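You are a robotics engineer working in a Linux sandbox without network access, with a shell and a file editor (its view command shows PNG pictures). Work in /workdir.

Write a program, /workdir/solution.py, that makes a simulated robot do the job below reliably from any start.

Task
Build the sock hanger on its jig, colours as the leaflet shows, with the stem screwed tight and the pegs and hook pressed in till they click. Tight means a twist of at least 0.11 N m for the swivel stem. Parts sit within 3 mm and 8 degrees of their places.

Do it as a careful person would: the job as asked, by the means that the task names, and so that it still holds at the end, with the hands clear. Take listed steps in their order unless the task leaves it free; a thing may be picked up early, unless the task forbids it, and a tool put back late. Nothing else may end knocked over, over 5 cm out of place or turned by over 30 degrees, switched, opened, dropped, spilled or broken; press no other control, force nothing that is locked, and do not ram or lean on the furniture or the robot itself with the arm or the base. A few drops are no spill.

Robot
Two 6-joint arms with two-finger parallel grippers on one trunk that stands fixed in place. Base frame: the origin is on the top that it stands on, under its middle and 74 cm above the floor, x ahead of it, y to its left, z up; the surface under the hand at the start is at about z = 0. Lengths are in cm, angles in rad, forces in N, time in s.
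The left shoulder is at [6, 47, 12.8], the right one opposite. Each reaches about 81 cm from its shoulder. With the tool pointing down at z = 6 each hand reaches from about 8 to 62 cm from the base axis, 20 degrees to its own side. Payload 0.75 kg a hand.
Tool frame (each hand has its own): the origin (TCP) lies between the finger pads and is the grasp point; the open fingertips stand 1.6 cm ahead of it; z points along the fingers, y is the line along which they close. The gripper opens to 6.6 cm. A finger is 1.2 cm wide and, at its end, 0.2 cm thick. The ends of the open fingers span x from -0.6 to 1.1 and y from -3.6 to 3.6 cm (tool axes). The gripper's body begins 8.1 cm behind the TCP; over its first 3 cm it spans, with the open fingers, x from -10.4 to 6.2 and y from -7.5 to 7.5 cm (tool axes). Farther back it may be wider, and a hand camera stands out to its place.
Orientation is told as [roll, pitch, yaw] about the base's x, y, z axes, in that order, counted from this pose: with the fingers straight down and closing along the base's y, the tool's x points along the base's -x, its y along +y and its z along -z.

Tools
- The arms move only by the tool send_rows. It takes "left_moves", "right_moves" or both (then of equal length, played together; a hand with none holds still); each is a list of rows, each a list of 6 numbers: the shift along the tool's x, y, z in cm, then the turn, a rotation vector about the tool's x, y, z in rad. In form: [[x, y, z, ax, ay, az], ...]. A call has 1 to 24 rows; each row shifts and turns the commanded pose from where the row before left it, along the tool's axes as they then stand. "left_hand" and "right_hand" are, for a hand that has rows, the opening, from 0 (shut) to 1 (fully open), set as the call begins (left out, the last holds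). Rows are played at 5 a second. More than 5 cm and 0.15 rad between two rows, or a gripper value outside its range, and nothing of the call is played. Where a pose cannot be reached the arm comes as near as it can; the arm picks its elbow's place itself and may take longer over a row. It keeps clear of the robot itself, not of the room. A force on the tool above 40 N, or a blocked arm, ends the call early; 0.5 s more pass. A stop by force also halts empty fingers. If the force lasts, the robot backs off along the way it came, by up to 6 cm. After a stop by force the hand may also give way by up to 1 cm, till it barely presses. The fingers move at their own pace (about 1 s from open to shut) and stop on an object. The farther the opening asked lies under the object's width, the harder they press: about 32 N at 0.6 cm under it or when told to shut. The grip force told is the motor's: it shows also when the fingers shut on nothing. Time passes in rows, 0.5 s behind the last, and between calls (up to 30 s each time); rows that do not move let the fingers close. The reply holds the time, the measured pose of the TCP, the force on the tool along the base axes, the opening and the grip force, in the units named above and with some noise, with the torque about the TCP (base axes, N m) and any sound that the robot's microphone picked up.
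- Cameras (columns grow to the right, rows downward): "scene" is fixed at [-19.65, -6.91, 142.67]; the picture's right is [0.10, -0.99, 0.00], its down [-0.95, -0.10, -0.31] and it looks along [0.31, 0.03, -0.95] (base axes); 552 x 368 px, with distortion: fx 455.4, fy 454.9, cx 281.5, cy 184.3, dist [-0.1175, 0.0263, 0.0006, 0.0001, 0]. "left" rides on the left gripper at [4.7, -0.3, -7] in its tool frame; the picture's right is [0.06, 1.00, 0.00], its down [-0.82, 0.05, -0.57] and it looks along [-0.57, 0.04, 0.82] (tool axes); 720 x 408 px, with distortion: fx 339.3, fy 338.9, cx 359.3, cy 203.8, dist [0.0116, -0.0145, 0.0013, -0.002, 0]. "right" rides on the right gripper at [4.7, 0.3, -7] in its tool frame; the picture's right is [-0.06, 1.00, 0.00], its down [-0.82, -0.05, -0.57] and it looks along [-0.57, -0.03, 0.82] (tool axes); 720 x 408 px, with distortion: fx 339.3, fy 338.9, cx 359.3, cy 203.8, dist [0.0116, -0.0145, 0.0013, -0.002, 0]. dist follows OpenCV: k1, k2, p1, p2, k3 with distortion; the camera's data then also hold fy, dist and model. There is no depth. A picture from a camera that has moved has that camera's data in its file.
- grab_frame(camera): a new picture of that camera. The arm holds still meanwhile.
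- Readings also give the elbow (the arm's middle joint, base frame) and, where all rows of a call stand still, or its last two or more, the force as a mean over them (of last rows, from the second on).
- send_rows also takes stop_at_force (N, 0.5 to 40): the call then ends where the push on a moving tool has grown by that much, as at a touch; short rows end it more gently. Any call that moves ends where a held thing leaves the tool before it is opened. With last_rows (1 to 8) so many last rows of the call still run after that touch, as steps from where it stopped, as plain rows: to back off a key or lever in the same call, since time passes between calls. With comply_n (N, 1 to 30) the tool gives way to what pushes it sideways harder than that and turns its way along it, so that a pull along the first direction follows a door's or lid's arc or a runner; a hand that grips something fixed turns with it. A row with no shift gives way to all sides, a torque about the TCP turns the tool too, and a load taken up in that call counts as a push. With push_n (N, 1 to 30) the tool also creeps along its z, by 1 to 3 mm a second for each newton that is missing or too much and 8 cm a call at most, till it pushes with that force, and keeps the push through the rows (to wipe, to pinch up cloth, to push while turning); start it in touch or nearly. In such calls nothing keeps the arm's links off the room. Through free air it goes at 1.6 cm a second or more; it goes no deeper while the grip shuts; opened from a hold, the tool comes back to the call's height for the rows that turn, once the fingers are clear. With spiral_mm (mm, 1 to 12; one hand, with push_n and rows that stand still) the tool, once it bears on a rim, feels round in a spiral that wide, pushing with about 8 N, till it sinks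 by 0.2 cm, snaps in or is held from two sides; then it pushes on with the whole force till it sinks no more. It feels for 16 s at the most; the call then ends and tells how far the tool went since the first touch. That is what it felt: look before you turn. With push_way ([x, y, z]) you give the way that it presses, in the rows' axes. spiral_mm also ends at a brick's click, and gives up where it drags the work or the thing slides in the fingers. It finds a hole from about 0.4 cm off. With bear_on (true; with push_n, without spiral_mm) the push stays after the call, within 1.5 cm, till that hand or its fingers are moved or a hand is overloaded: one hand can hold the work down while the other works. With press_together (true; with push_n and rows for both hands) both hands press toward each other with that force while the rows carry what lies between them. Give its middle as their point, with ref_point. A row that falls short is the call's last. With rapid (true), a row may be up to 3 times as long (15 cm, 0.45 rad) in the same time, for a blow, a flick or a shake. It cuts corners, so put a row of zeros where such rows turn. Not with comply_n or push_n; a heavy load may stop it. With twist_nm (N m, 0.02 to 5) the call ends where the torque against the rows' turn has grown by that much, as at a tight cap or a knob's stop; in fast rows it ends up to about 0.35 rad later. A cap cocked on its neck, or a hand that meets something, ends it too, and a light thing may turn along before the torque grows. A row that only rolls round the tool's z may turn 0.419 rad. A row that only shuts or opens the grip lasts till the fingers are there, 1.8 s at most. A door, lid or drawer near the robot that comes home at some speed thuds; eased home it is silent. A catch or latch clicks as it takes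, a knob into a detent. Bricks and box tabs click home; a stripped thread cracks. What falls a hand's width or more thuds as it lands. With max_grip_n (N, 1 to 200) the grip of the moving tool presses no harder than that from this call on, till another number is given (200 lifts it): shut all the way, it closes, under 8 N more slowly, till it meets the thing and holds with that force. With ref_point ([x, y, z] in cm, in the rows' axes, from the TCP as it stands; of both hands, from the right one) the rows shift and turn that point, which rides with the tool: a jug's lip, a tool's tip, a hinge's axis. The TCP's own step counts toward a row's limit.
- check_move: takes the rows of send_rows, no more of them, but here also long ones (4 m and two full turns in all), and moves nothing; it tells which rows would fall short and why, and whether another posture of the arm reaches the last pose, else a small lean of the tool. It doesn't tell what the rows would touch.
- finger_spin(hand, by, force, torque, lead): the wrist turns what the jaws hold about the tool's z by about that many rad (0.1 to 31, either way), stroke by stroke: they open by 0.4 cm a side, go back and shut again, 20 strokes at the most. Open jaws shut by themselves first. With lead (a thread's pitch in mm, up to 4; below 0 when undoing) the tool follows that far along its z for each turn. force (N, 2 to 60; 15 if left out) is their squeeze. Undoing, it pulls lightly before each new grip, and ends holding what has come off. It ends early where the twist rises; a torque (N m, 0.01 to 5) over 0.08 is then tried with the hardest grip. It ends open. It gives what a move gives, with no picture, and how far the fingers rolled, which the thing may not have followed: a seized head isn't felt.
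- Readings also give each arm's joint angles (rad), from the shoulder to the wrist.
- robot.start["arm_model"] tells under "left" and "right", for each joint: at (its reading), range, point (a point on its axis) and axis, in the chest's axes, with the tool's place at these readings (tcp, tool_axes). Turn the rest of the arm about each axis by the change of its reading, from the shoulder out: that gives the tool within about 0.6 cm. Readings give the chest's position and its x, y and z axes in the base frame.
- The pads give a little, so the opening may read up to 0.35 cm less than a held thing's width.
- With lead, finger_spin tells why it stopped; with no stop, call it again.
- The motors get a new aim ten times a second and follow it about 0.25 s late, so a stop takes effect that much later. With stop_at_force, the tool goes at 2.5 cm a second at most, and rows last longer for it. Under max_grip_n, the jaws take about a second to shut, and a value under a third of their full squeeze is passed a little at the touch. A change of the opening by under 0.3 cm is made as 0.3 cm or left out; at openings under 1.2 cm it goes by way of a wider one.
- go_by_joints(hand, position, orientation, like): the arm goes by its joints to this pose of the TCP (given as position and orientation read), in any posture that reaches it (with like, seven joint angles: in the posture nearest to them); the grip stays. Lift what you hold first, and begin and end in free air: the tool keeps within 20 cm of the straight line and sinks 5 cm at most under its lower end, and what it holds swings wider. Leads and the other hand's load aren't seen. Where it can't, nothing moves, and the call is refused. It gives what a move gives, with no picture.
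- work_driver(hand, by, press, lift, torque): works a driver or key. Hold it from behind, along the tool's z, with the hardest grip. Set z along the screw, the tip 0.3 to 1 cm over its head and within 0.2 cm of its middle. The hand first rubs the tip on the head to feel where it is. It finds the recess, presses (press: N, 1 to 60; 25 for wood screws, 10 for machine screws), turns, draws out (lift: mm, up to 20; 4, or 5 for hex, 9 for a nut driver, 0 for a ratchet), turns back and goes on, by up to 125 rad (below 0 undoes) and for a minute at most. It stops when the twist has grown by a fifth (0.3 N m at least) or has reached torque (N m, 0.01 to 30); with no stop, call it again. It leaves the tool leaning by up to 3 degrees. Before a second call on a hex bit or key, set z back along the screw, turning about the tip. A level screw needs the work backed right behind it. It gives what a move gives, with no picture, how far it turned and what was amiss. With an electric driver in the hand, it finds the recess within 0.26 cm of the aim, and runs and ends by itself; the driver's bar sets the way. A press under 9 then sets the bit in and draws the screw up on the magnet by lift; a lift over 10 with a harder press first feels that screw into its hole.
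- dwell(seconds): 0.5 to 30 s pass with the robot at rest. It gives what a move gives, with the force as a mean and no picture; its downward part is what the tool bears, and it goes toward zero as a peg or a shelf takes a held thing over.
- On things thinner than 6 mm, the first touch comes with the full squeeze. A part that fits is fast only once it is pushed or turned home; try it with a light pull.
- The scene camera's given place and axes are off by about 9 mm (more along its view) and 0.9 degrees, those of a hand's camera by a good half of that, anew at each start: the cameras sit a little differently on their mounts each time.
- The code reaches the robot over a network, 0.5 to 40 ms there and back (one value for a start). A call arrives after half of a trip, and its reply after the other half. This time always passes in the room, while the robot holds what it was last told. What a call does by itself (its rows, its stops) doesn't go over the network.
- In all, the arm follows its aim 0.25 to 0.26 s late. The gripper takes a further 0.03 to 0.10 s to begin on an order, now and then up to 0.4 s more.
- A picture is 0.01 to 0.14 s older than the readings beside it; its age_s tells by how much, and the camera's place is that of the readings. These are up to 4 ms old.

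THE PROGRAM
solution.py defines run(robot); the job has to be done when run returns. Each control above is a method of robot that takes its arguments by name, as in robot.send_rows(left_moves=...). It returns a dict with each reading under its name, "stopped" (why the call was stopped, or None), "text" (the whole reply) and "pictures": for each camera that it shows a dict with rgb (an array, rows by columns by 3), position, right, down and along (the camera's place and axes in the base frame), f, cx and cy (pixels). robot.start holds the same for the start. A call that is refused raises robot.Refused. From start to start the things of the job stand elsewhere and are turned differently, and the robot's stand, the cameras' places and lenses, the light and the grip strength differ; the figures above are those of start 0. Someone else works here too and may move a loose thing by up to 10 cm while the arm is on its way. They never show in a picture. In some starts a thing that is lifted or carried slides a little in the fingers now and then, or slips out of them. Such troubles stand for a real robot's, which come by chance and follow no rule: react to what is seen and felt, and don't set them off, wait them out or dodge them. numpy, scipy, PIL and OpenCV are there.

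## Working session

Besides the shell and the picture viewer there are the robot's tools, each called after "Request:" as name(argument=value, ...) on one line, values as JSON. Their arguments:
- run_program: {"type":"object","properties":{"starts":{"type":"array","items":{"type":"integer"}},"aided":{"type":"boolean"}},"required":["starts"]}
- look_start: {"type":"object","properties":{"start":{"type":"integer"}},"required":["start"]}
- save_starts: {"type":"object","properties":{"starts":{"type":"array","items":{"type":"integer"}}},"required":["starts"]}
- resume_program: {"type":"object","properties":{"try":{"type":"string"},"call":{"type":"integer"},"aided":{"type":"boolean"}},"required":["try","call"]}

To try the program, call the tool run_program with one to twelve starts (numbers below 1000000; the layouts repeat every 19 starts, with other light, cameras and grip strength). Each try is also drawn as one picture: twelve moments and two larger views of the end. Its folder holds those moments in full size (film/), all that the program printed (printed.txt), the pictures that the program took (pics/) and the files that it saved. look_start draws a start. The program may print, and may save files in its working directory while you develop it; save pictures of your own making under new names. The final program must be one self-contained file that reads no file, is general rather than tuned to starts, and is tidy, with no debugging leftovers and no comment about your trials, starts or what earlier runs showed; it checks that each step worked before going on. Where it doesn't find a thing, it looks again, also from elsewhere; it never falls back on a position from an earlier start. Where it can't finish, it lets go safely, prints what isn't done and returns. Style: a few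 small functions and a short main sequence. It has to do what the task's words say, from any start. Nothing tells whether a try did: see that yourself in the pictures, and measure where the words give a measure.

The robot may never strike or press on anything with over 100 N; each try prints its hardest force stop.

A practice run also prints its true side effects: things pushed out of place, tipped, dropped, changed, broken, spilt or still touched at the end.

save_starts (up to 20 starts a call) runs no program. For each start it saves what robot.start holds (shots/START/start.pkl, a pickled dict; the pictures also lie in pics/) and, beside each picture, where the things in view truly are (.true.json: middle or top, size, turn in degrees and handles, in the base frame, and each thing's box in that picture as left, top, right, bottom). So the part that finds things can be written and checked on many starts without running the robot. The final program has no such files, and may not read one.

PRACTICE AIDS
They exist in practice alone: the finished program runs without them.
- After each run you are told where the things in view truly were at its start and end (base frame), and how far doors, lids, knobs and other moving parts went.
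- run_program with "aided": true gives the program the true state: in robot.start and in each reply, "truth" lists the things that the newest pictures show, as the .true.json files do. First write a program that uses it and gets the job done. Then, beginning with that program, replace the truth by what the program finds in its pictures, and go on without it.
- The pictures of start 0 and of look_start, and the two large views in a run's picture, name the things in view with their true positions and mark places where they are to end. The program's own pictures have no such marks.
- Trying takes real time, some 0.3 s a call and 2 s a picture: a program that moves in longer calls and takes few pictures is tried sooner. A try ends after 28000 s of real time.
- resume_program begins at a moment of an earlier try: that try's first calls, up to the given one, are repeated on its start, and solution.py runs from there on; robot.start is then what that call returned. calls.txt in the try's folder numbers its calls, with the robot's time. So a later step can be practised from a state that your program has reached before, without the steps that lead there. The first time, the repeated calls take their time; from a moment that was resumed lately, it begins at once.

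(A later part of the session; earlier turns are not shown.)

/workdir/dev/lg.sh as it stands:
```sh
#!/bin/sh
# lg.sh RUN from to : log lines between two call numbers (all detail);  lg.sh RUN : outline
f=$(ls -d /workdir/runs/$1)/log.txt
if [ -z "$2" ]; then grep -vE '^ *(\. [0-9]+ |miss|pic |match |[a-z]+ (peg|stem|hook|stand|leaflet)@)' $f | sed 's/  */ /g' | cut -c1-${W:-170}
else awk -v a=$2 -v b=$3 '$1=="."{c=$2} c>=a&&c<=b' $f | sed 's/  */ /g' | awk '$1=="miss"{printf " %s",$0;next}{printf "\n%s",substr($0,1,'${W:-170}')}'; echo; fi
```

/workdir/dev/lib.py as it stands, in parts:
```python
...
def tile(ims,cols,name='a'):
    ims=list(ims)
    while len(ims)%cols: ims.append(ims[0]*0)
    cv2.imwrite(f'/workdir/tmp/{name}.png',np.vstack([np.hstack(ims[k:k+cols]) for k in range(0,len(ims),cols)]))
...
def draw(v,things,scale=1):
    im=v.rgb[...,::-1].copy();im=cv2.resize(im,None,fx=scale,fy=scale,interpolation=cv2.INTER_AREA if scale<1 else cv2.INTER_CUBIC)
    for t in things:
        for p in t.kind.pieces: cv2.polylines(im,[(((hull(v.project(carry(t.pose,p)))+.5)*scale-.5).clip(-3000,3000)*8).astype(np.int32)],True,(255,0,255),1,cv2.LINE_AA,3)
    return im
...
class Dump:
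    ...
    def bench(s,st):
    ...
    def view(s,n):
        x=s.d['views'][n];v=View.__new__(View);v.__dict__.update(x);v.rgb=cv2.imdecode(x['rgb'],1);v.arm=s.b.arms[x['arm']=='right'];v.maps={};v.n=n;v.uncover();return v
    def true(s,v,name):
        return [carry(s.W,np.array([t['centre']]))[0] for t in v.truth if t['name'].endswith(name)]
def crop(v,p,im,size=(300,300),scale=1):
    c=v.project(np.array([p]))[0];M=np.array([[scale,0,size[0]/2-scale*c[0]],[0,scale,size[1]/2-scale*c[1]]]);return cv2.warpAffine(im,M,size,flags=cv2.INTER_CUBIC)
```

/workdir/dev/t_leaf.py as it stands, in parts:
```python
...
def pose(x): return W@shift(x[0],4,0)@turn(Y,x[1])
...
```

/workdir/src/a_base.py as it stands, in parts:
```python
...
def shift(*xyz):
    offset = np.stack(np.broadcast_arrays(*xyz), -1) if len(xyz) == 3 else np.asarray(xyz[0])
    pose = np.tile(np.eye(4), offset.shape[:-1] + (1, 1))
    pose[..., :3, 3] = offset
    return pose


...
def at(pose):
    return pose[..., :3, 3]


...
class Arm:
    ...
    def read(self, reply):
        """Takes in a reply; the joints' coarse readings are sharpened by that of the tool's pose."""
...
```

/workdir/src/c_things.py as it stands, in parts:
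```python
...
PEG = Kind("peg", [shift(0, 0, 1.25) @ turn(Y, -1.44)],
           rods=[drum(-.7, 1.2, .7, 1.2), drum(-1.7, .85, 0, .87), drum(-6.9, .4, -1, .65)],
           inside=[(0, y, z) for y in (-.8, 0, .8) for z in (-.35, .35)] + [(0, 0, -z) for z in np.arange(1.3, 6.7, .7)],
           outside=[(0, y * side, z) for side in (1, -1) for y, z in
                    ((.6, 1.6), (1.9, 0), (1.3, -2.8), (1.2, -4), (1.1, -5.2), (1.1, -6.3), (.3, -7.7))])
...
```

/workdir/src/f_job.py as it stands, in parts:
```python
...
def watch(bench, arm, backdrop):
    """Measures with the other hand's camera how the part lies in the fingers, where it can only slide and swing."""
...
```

View /workdir/runs/032_start6/film.png

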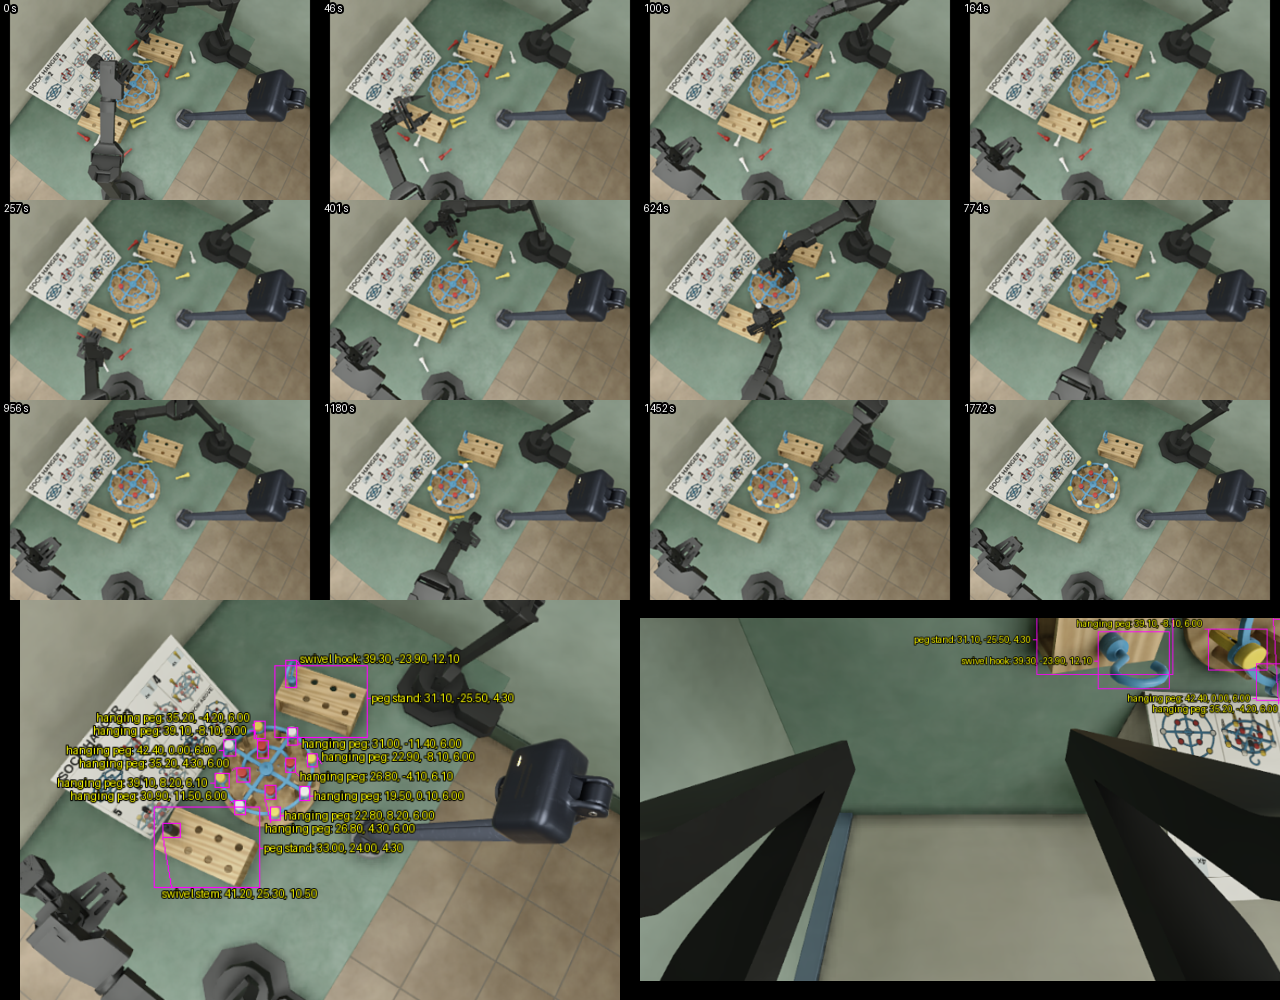

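```bash
cd /workdir && for r in 5 10 2 6; do echo == $r; grep -E "^ *(black stem|blue hook)@" runs/032_start$r/log.txt | sed 's/  */ /g' | awk '{printf "%s | ", $0} END {print ""}' | cut -c1-1500; done; W=200 sh dev/lg.sh 032_start10 1358 1384;  W=200 sh dev/lg.sh 032_start2 1493 1530
```

```text
== 5
 black stem@[ 13.47 -46.83 11.1 ][0. 0. 1.] |  blue hook@[ 42.77 -31.78 8.9 ][0. 0. 1.] |  blue hook@[ 42.73 -31.8 8.9 ][0. 0. 1.] |  black stem@[ 13.28 -46.79 11.1 ][0. 0. 1.] |  blue hook@[ 42.76 -31.79 8.9 ][0. 0. 1.] |  black stem@[ 13.44 -46.6 11.1 ][0. 0. 1.] |  blue hook@[ 42.74 -31.79 8.9 ][0. 0. 1.] |  black stem@[ 13.24 -49.93 1.3 ][0.63 0.78 0. ] |  blue hook@[ 42.75 -31.79 8.9 ][0. 0. 1.] |  black stem@[ 13.56 -46.51 11.1 ][0. 0. 1.] |  blue hook@[ 42.75 -31.78 8.9 ][0. 0. 1.] |  black stem@[ 13.49 -46.75 11.1 ][0. 0. 1.] |  blue hook@[ 42.76 -31.79 8.9 ][0. 0. 1.] |  black stem@[ 13.46 -46.63 11.1 ][0. 0. 1.] |  blue hook@[ 42.76 -31.79 8.9 ][0. 0. 1.] |  black stem@[ 13.62 -46.43 11.1 ][0. 0. 1.] |  blue hook@[ 42.74 -31.79 8.9 ][0. 0. 1.] |  black stem@[ 13.2 -46.7 11.1][0. 0. 1.] |  blue hook@[ 42.77 -31.78 8.9 ][0. 0. 1.] |  black stem@[ 13.6 -46.51 11.1 ][0. 0. 1.] |  blue hook@[ 42.78 -31.77 8.9 ][0. 0. 1.] |  black stem@[ 13.28 -46.64 11.1 ][0. 0. 1.] |  blue hook@[ 42.74 -31.78 8.9 ][0. 0. 1.] |  black stem@[ 13.43 -46.6 11.1 ][0. 0. 1.] |  blue hook@[ 42.75 -31.79 8.9 ][0. 0. 1.] | 
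== 10
 black stem@[43.24 23.1 11.1 ][0. 0. 1.] |  blue hook@[ 38.01 -27.16 8.9 ][0. 0. 1.] |  blue hook@[ 37.99 -27.2 8.9 ][0. 0. 1.] |  black stem@[ 13.28 -50.84 1.3 ][-0.24 -0.97 0. ] |  blue hook@[ 38. -27.17 8.9 ][0. 0. 1.] |  black stem@[43.25 23.07 11.1 ][0. 0. 1.] |  blue hook@[ 38. -27.15 8.9 ][0. 0. 1.] |  black stem@[43.25 23.03 11.1 ][0. 0. 1.] |  blue hook@[ 38. -27.16 8.9 ][0. 0. 1.] |  blue hook@[ 38. -27.18 8.9 ][0. 0. 1.] |  black stem@[ 13.73 -49.49 1.3 ][-0.01 -1. 0. ] |  blue hook@[ 38. -27.18 8.9 ][0. 0. 1.] |  black stem@[ 13.26 -46.37 11.1 ][0. 0. 1.] |  blue hook@[ 37.99 -27.18 8.9 ][0. 0. 1.] |  black stem@[ 13.07 -51.07 1.3 ][-0.31 -0.95 0. ] |  blue hook@[ 37.99 -27.18 8.9 ][0. 0. 1.] |  black stem@[43.3 23.05 11.1 ][0. 0. 1.] |  blue hook@[ 37.99 -27.17 8.9 ][0. 0. 1.] | 
== 2
 black stem@[ 13.38 -50.34 1.3 ][-0.18 -0.98 0. ] |  blue hook@[ 43.24 -22.28 8.9 ][0. 0. 1.] |  black stem@[43.43 31.73 11.1 ][0. 0. 1.] |  blue hook@[ 43.26 -22.31 8.9 ][0. 0. 1.] |  black stem@[ 13.51 -50.51 1.3 ][-0.19 -0.98 0. ] |  blue hook@[ 43.24 -22.29 8.9 ][0. 0. 1.] |  black stem@[ 13.32 -50.01 3.7 ][0. 0. 1.] |  blue hook@[ 43.24 -22.3 8.9 ][0. 0. 1.] |  black stem@[ 13.45 -50.43 1.3 ][-0.18 -0.98 0. ] |  blue hook@[ 43.25 -22.29 8.9 ][0. 0. 1.] |  black stem@[43.44 31.76 11.1 ][0. 0. 1.] |  blue hook@[ 43.26 -22.28 8.9 ][0. 0. 1.] |  black stem@[43.45 31.75 11.1 ][0. 0. 1.] |  blue hook@[ 43.24 -22.29 8.9 ][0. 0. 1.] |  black stem@[ 13.24 -50.93 1.3 ][-0.32 -0.95 0. ] |  blue hook@[ 43.28 -22.25 8.9 ][0. 0. 1.] |  black stem@[43.45 31.75 11.1 ][0. 0. 1.] |  blue hook@[ 43.25 -22.29 8.9 ][0. 0. 1.] |  black stem@[ 13.35 -49.95 3.7 ][0. 0. 1.] |  blue hook@[ 43.24 -22.29 8.9 ][0. 0. 1.] |  black stem@[ 13.92 -46.64 1.3 ][0.01 1. 0. ] |  blue hook@[ 43.25 -22.28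 8.9 ][0. 0. 1.] |  black stem@[ 13.03 -50.99 1.3 ][-0.35 -0.94 0. ] |  blue hook@[ 43.25 -22.29 8.9 ][0. 0. 1.] | 
== 6
 black stem@[ 13.45 -46.03 11.1 ][0. 0. 1.] |  blue hook@[ 39.27 -24.08 8.9 ][0. 0. 1.] |  black stem@[ 13.43 -45.98 11.1 ][0. 0. 1.] |  blue hook@[ 39.29 -24.09 8.9 ][0. 0. 1.] |  black stem@[ 12.53 -51.1 1.3 ][-0.47 -0.88 0. ] |  blue hook@[ 39.26 -24.08 8.9 ][0. 0. 1.] |  black stem@[ 13.38 -45.99 11.1 ][0. 0. 1.] |  blue hook@[ 39.28 -24.08 8.9 ][0. 0. 1.] |  black stem@[ 13.51 -46.02 11.1 ][0. 0. 1.] |  blue hook@[ 39.28 -24.07 8.9 ][0. 0. 1.] |  black stem@[ 13.41 -45.99 11.1 ][0. 0. 1.] |  blue hook@[ 39.29 -24.06 8.9 ][0. 0. 1.] | 

 . 1359 2165.1 r 14 [ 34.04 -42.75 35.26] F [2.5, 1.8, 2.6] Tz -0.08 w 6.6 0.0 q [-0.01 1.7 0.01] 
 > find_things [view350 view351 view352 view353 view354] call 1359 ev 313
 < find_things 0 cpu 3.2
 < survey 
 black stem@[43.3 23.05 11.1 ][0. 0. 1.]
 blue hook@[ 37.99 -27.17 8.9 ][0. 0. 1.]
 wood stand@[ 29.68 -27.18 7.4 ][0. 0. 1.]
 wood stand@[35.04 23.86 7.4 ][0. 0. 1.]
 white leaflet@[63.33 -0.75 11.26][0.5 0.03 0.87] cpu 4.7
 > fetch stem black call 1359 ev 314
 > plan_pick [black stem@[43.3 23.05 11.1 ][0. 0. 1.]] call 1359 ev 315
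 < plan_pick [take Move(left room 0.80 score 0.99 w4.4 to [43.14 23.19 12. ] z[ 0.33 -0.29 -0.9 ] q[ 0.51 -0.15 1.87 0.08 1.01 -0.23] black stem@[43.3 23.05 11.1 ][0. 0. 1.])] TRUE-EST [ 0.01 0.04 -0.
 . 1360 2170.4 l 8 [39.76 26.05 20.81] F [0.3, -0.2, 2.5] Tz 0.07 w 4.41 0.0 q [ 0.09 1.01 -0.23] 
 pic 370 left call 1361 [34.32 30.63 25.29]
 > check view370 call 1361 ev 316
 < check [0, 0, 0] cpu 0.2
 > plan_pick [black stem@[43.19 23.18 11.1 ][0. 0. 1.]] call 1361 ev 317
 < plan_pick [take Move(left room 0.80 score 1.02 w4.4 to [43.02 23.32 12. ] z[ 0.34 -0.28 -0.9 ] q[ 0.52 -0.16 1.87 0.06 1. -0.19] black stem@[43.19 23.18 11.1 ][0. 0. 1.])] TRUE-EST [ 0.12 -0.1 -0. 
 . 1362 2171.6 l 2 [39.82 26.08 20.79] F [4.3, -1.5, 0.7] Tz -0.07 w 4.41 0.1 q [ 0.06 1. -0.19] 
 > take Move(left room 0.80 score 1.02 w4.4 to [43.02 23.32 12. ] z[ 0.34 -0.28 -0.9 ] q[ 0.52 -0.16 1.87 0.06 1. -0.19] black stem@[43.19 23.18 11.1 ][0. 0. 1.]) call 1362 ev 318
 . 1363 2173.9 l 7 [40.83 25.09 18. ] F [0.5, -0.4, 2.0] Tz -0.03 w 4.41 0.2 q [ 0.06 0.9 -0.18]   miss [ 0. -0.05 0.16]
 . 1364 2175.7 l 6 [41.58 24.46 15.52] F [-0.8, -0.1, 1.5] Tz 0.02 w 4.41 0.2 q [ 0.07 0.83 -0.19]   miss [-0.09 0.02 -0.07]
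 . 1365 2177.2 l 5 [42.28 23.75 13.89] F [0.3, 0.3, 1.3] Tz 0.04 w 4.41 0.0 q [ 0.07 0.77 -0.19]   miss [-0.07 -0.12 0.09]
 . 1366 2178.4 l 3 [42.18 23.97 13.69] F [-2.3, 0.6, 0.3] Tz -0.05 w 4.41 0.1 q [ 0.07 0.78 -0.2 ]   miss [-0.17 0.09 -0.11]
 . 1367 2179.5 l 3 [42.22 23.97 13.73] F [-2.0, 2.0, -0.9] Tz -0.05 w 4.41 0.1 q [ 0.07 0.78 -0.19]   miss [-0.13 0.09 -0.07]
 . 1368 2180.6 l 3 [42.35 23.88 13.85] F [-2.7, 0.6, 0.0] Tz 0.04 w 4.41 0.0 q [ 0.07 0.78 -0.19]   miss [0.01 0.01 0.06]
 . 1369 2182.3 l 5 [43.15 23.25 11.86] F [-0.7, 0.1, 1.1] Tz 0.01 w 4.41 0.1 q [ 0.08 0.72 -0.2 ]   miss [ 0.13 -0.07 -0.14]
 . 1370 2183.5 l 3 [43.09 23.27 11.8 ] F [2.2, -0.5, -0.4] Tz -0.02 w 4.41 0.0 q [ 0.08 0.72 -0.2 ]   miss [ 0.07 -0.05 -0.19]
 . 1371 2184.6 l 3 [42.94 23.34 11.79] F [2.2, -1.8, -1.8] Tz 0.01 w 4.41 0.0 q [ 0.08 0.73 -0.2 ]   miss [-0.08 0.02 -0.21]
 . 1372 2185.7 l 3 [43.09 23.31 11.93] F [3.2, -1.3, -0.4] Tz -0.03 w 4.41 0.1 q [ 0.08 0.73 -0.21]   miss [ 0.07 -0.01 -0.07]
 . 1373 2187.1 l 2 [43.19 23.29 12.11] F [2.3, -1.4, 0.0] Tz -0.04 w 2.43 33.4 q [ 0.08 0.72 -0.2 ] 
 > plan_lift left call 1373 ev 319
 < plan_lift Move(left room 0.53 score 0.53 w2.43 to [43.19 23.29 22.11] z[ 0.34 -0.28 -0.9 ] q[ 0.54 0.07 1.93 0.08 0.72 -0.2 ] None) [ 0. 0. 10.] cpu 1.1
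 . 1374 2189.8 l 5 [43.12 23.46 14.03] F [0.3, 0.5, -3.5] Tz -0.06 w 2.43 32.8 q [ 0.07 0.79 -0.19]   miss [-0.07 0.17 -0.07]
 . 1375 2191.6 l 6 [43.15 23.38 16.41] F [-0.7, 0.0, -2.7] Tz -0.06 w 2.43 33.1 q [ 0.07 0.86 -0.19]   miss [-0.03 0.09 -0.2 ]
 . 1376 2193.1 l 5 [43.09 23.29 22.27] F [-0.1, 0.5, -2.7] Tz -0.05 w 2.43 32.9 q [ 0.06 1.04 -0.17]   miss [-0.1 -0.01 0.16]
 < fetch left cpu 1.5
 > set_in left black stem(0.0,0.0) call 1376 ev 320
 > come_near left black stem(0.0,0.0) call 1376 ev 321
 . 1377 2195.3 l 8 [30.01 2.32 24.55] F [-3.0, 4.5, -3.1] Tz -0.02 w 2.43 32.9 q [ 0.07 1.21 -0.18] 
 . 1378 2201.3 r 24 [22.23 -8.85 20.16] F [0.5, 0.1, 1.4] Tz 0.01 w 6.6 0.0 q [-0.9 1.29 0.37] 
 pic 371 right call 1379 [ 16.68 -14.79 23.68]
 . 1380 2205.7 l 16 [31.4 0.07 16.42] F [0.2, 0.1, 1.6] Tz 0.06 w 2.43 32.9 q [ 0.07 0.97 -0.19]   miss [0.26 0.04 0.22]
 . 1381 2207.0 l 4 [31.21 0.04 16.33] F [-1.0, 0.9, 0.4] Tz 0.01 w 2.43 32.8 q [ 0.07 0.97 -0.2 ]   miss [0.06 0. 0.14]
 < come_near view371 cpu 0.8
 > watch left view371 call 1381 ev 322
 pic 372 right call 1382 [ 16.66 -14.82 23.59]
 < watch black stem@[31.11 0.34 13.3 ][ 0.33 -0.93 0.17] hold [ 1.63 -0. 2.58] [-0.96 0. 0.28] TRUE-EST [ 0.4 -1.06 1.6 ] tilt 0/80 cpu 0.1
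 > come_near left black stem(0.0,0.0) call 1382 ev 323
 !! come_near Trouble('the black stem cannot be brought to its seat as it is held')
 !! set_in Trouble('the black stem cannot be brought to its seat as it is held')
!! mount Trouble('the black stem cannot be brought to its seat as it is held')
> clear_hands call 1382 ev 324
 . 1383 2208.1 l 2 [31.2 0.04 16.32] F [-0.2, 2.1, 0.2] Tz 0.05 w 2.43 33.1 q [ 0.07 0.97 -0.2 ] 
 > lay_down left call 1383 ev 325
 . 1384 2212.6 r 18 [ 33.69 -42.83 34.88] F [0.3, 0.6, -1.2] Tz -0.04 w 6.6 0.0 q [-0. 1.7 -0. ] 

 . 1494 2560.7 r 12 [ 33.97 -43.04 35.16] F [2.0, 0.4, 2.2] Tz -0.07 w 6.55 0.1 q [0.01 1.71 0.01] 
 > find_things [view325 view326 view327 view328 view329] call 1494 ev 356
 < find_things 0 cpu 2.7
 < survey 
 black stem@[43.45 31.75 11.1 ][0. 0. 1.]
 blue hook@[ 43.25 -22.29 8.9 ][0. 0. 1.]
 wood stand@[ 34.88 -22.23 7.4 ][0. 0. 1.]
 wood stand@[35.27 31.88 7.4 ][0. 0. 1.]
 white leaflet@[69.62 9.48 11.26][ 0.5 -0.01 0.87] cpu 3.8
 > fetch stem black call 1494 ev 357
 > plan_pick [black stem@[43.45 31.75 11.1 ][0. 0. 1.]] call 1494 ev 358
 < plan_pick [take Move(left room 0.80 score 0.99 w4.4 to [43.25 31.84 12. ] z[ 0.4 -0.18 -0.9 ] q[ 0.37 -0.29 2. 0.01 1.01 -0.07] black stem@[43.45 31.75 11.1 ][0. 0. 1.])] TRUE-EST [ 0.1 -0.01 -0. ]
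 . 1495 2565.4 l 7 [39.28 33.63 21.21] F [1.0, 0.0, 1.2] Tz 0.03 w 4.41 0.0 q [ 0.01 1.02 -0.07] 
 pic 345 left call 1496 [31.8 36.51 25.93]
 > check view345 call 1496 ev 359
 < check [0, 0, 0] cpu 0.1
 > plan_pick [black stem@[43.36 31.82 11.1 ][0. 0. 1.]] call 1496 ev 360
 < plan_pick [take Move(left room 0.80 score 1.02 w4.4 to [43.16 31.9 12. ] z[ 0.41 -0.16 -0.9 ] q[ 0.39 -0.29 2.01 -0.03 1.01 0.01] black stem@[43.36 31.82 11.1 ][0. 0. 1.])] TRUE-EST [ 0.19 -0.08 -0
 . 1497 2566.5 l 2 [39.19 33.49 20.81] F [4.4, -1.1, 2.8] Tz -0.06 w 4.41 0.0 q [-0.03 1. 0.02] 
 > take Move(left room 0.80 score 1.02 w4.4 to [43.16 31.9 12. ] z[ 0.41 -0.16 -0.9 ] q[ 0.39 -0.29 2.01 -0.03 1.01 0.01] black stem@[43.36 31.82 11.1 ][0. 0. 1.]) call 1497 ev 361
 . 1498 2568.8 l 7 [40.41 32.95 17.7 ] F [0.3, 0.2, 2.3] Tz -0.04 w 4.41 0.0 q [-0.03 0.89 0.02]   miss [-0.11 -0.01 -0.14]
 . 1499 2570.5 l 6 [41.58 32.32 15.46] F [1.2, 0.3, 1.4] Tz 0.01 w 4.41 0.0 q [-0.02 0.81 0.01]   miss [ 0.05 -0.23 -0.13]
 . 1500 2572.0 l 5 [42.3 32.22 13.63] F [0.1, 0.3, 1.9] Tz -0.03 w 4.41 0.0 q [-0.03 0.76 0.02]   miss [-0.05 -0.01 -0.16]
 . 1501 2573.6 l 5 [43.11 31.71 11.95] F [-0.1, -0.2, 2.2] Tz 0.02 w 4.41 0.2 q [-0.02 0.7 0.01]   miss [-0.05 -0.19 -0.05]
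 . 1502 2574.8 l 3 [43.13 31.83 11.92] F [3.3, -1.7, -0.4] Tz 0.04 w 4.41 0.2 q [-0.03 0.7 0.02]   miss [-0.03 -0.07 -0.07]
 . 1503 2576.1 l 2 [43.12 31.84 11.92] F [3.6, -0.9, -0.1] Tz -0.04 w 2.46 28.4 q [-0.03 0.7 0.02] 
 > plan_lift left call 1503 ev 362
 < plan_lift Move(left room 0.34 score 0.34 w2.46 to [43.12 31.84 21.92] z[ 0.41 -0.16 -0.9 ] q[ 0.39 -0.06 2.09 -0.03 0.7 0.02] None) [ 0. 0. 10.] cpu 1.2
 . 1504 2578.9 l 5 [42.86 31.94 13.61] F [-0.7, -0.5, -3.2] Tz 0.04 w 2.46 28.3 q [-0.03 0.76 0.02]   miss [-0.26 0.1 -0.31]
 . 1505 2580.8 l 6 [43.04 31.96 16.23] F [-0.4, -0.6, -3.3] Tz -0.03 w 2.46 28.0 q [-0.03 0.85 0.01]   miss [-0.08 0.12 -0.2 ]
 . 1506 2582.3 l 5 [42.98 31.95 22.03] F [-0.6, 0.3, -3.5] Tz 0.01 w 2.46 27.5 q [-0.03 1.04 0.01]   miss [-0.14 0.11 0.1 ]
 < fetch left cpu 1.5
 > set_in left black stem(0.0,0.0) call 1506 ev 363
 > come_near left black stem(0.0,0.0) call 1506 ev 364
 . 1507 2584.7 l 9 [35.4 7.22 24.58] F [-1.5, 2.3, -0.5] Tz 0.07 w 2.46 28.1 q [ 0.05 1.2 -0.16] 
 . 1508 2589.8 r 20 [28.93 -4.93 20.1 ] F [0.8, 0.0, 1.8] Tz -0.06 w 6.55 0.1 q [-0.93 1.05 0.14] 
 pic 346 right call 1509 [ 24.11 -11.89 23.92]
 . 1510 2594.2 l 16 [36.46 4.96 16.15] F [-0.1, 0.0, 2.7] Tz 0.05 w 2.46 28.0 q [ 0.05 0.94 -0.15]   miss [ 0.03 -0.01 -0.05]
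 < come_near view346 cpu 0.6
 > watch left view346 call 1510 ev 365
 pic 347 right call 1511 [ 24.09 -11.9 23.84]
 < watch black stem@[36.58 4.75 14.82][ 0.01 -0.02 1. ] hold [0.37 0. 1.29] [-0.47 0. -0.88] TRUE-EST [ 0.16 -0.18 0.48] tilt 1/2 cpu 0.1
 . 1512 2595.9 l 4 [36.43 4.99 16.39] F [3.7, -4.5, -0.2] Tz 0.0 w 2.46 28.2 q [ 0.05 0.91 -0.16]   miss [ 0.03 -0.04 -0.22]
 . 1513 2597.6 l 5 [36.2 4.96 15.68] F [0.3, -1.1, 0.6] Tz 0.03 w 2.46 27.7 q [ 0.07 0.88 -0.17]   miss [-0.2 -0.08 0.06]
 . 1514 2598.7 l 3 [36.31 5.06 15.65] F [-0.8, 1.1, -0.2] Tz 0.0 w 2.46 27.4 q [ 0.06 0.88 -0.16]   miss [-0.09 0.03 0.04]
 . 1515 2600.3 l 5 [36.47 4.94 14.74] F [0.1, 0.1, 4.5] Tz -0.01 w 2.46 28.0 q [ 0.05 0.84 -0.16]   miss [ 0.07 -0.09 0.12]
 > watch left view346 call 1515 ev 366
 pic 348 right call 1516 [ 24.07 -11.91 23.77]
 < watch black stem@[36.67 4.6 14.08][-0.01 0. 1. ] hold [-0.04 0. 0.76] [-0.47 0. -0.88] TRUE-EST [ 0.06 -0.01 -0.18] tilt 3/0 cpu 0.1
 . 1517 2602.0 l 5 [36.29 5.04 16.08] F [-0.3, 1.1, -3.0] Tz -0.01 w 2.46 27.8 q [ 0.05 0.91 -0.16]   miss [-0.11 0.01 -0.54]
 > come_near left black stem(0.0,0.0) call 1517 ev 367
 . 1518 2606.8 r 21 [ 33.97 -43.02 34.81] F [0.1, 0.7, -2.2] Tz -0.03 w 6.55 0.0 q [-0. 1.7 -0. ] 
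 . 1519 2608.2 l 4 [34.76 7.58 24.2 ] F [-0.2, -0.9, -2.3] Tz 0.08 w 2.46 28.3 q [ 0.05 1.12 -0.16] 
 . 1520 2612.1 r 15 [29.11 -5.03 20.17] F [0.9, -0.9, 2.8] Tz 0.03 w 6.55 0.1 q [ 1. 0.72 -0.03] 
 pic 349 right call 1521 [ 23.7 -11.71 23.55]
 . 1522 2616.9 l 16 [36.65 5.09 16.4 ] F [0.3, -0.5, 1.4] Tz 0.01 w 2.46 28.0 q [ 0.07 0.89 -0.17]   miss [ 0.3 -0.04 0.44]
 . 1523 2618.5 l 5 [36.53 5.13 16.22] F [1.1, -0.5, 1.6] Tz -0.05 w 2.46 27.8 q [ 0.06 0.89 -0.18]   miss [0.18 0. 0.27]
 < come_near view349 cpu 0.6
 > watch left view349 call 1523 ev 368
 pic 350 right call 1524 [ 23.71 -11.71 23.42]
 < watch black stem@[36.77 4.7 14.68][-0.02 0.02 1. ] hold [0.3 0. 1.59] [-0.45 -0. -0.89] TRUE-EST [-0.05 0.1 0.72] tilt 2/1 cpu 0.1
 . 1525 2620.1 l 4 [36.28 5.41 16.59] F [-2.3, 3.6, -1.4] Tz -0.02 w 2.46 28.0 q [ 0.06 0.94 -0.17]   miss [-0.04 0.22 -0.26]
 . 1526 2621.4 l 4 [36.26 5.32 16.86] F [-3.1, 4.4, -2.4] Tz -0.03 w 2.46 28.2 q [ 0.06 0.95 -0.17]   miss [-0.06 0.13 0. ]
 . 1527 2623.1 l 5 [36.34 5.15 15.91] F [1.4, -0.3, 2.0] Tz 0.03 w 2.46 27.7 q [ 0.06 0.91 -0.17]   miss [ 0.03 -0.04 0.05]
 . 1528 2624.6 l 5 [36.37 5.03 14.82] F [0.4, -0.8, 1.4] Tz 0.04 w 2.46 28.5 q [ 0.06 0.88 -0.18]   miss [ 0.05 -0.16 -0.03]
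 . 1529 2625.9 l 3 [36.36 5.08 14.78] F [2.4, -2.7, 0.0] Tz 0.06 w 2.46 28.4 q [ 0.06 0.89 -0.18]   miss [ 0.04 -0.11 -0.07]
 > watch left view349 call 1529 ev 369
 pic 351 right call 1530 [ 23.69 -11.7 23.32]
 < watch black stem@[36.66 4.54 14.23][ 0.03 -0.05 1. ] hold [-0.3 0. 0.78] [-0.5 -0. -0.87] TRUE-EST [-0.01 0.13 -0.23] tilt 1/3 cpu 0.1
```

```bash
cd /workdir && cat > dev/t_w4.py <<'EOF'
# replay watch on dumped pictures: t_w4.py RUN:ev ...   (ev = event numbers of 'watch')
exec(open('/workdir/dev/lib.py').read())
ims=[];cache={}
for a in sys.argv[1:]:
    run,ev=a.split(':');D_=cache.setdefault(run,None) or Dump(run);cache[run]=D_
    for e in map(int,ev.split(',')):
        E_=D_.ev[e];b=D_.bench(e);arm=[x for x in b.arms if x.load][0];v=D_.view(E_['view']);back=D_.view(int(E_['args'][2][4:]))
        b.picture=lambda arm:v
        try: watch(b,arm,back);msg='ok'
        except Trouble as t: msg='TROUBLE'
        p=arm.load;c=at(p.pose@shift(0,0,-3 if p.kind is PEG else 0));sc=1.7
        im=crop(v,c,draw(v,[p]),(250,300),sc);raw=crop(v,c,v.rgb[...,::-1],(250,300),sc)
        m=np.dstack([v.maps[p.colour]*v.clear]*3);m[v.clear==0]=(90,0,0);m=crop(v,c,m,(250,300),sc)
        cv2.putText(raw,'%s %d %s'%(run[4:],e,msg),(3,14),0,.45,(0,0,255));ims.append(np.hstack([raw,im,m]));print(run,e,msg,at(p.pose),p.pose[:3,2],D_.true(v,p.kind.name)[:1] if p.kind is not PEG else '')
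tile(ims,2)
EOF
OMP_NUM_THREADS=1 python dev/t_w4.py 032_start10:322 032_start2:365,366,368,369,371,372,374
```

```text
032_start10 322 ok [31.12  0.33 13.28] [ 0.33 -0.93  0.16] [array([31.31, -0.17, 14.8 ])]
032_start2 365 ok [36.66  4.63 14.7 ] [ 0.01 -0.01  1.  ] [array([36.74,  4.59, 14.7 ])]
032_start2 366 ok [36.7   4.55 14.  ] [ 0.   -0.01  1.  ] [array([36.74,  4.59, 13.3 ])]
032_start2 368 ok [36.77  4.71 14.71] [-0.01  0.02  1.  ] [array([36.74,  4.79, 14.8 ])]
032_start2 369 ok [36.73  4.41 13.81] [ 0.06 -0.11  0.99] [array([36.64,  4.69, 13.4 ])]
032_start2 371 ok [36.53  4.97 14.83] [-0.03  0.05  1.  ] [array([36.54,  4.99, 14.5 ])]
032_start2 372 ok [36.71  4.6  12.85] [ 0.15 -0.27  0.95] [array([36.54,  4.79, 13.1 ])]
032_start2 374 ok [36.78  4.71 14.32] [-0.12  0.2   0.97] [array([36.54,  5.19, 15.5 ])]
```

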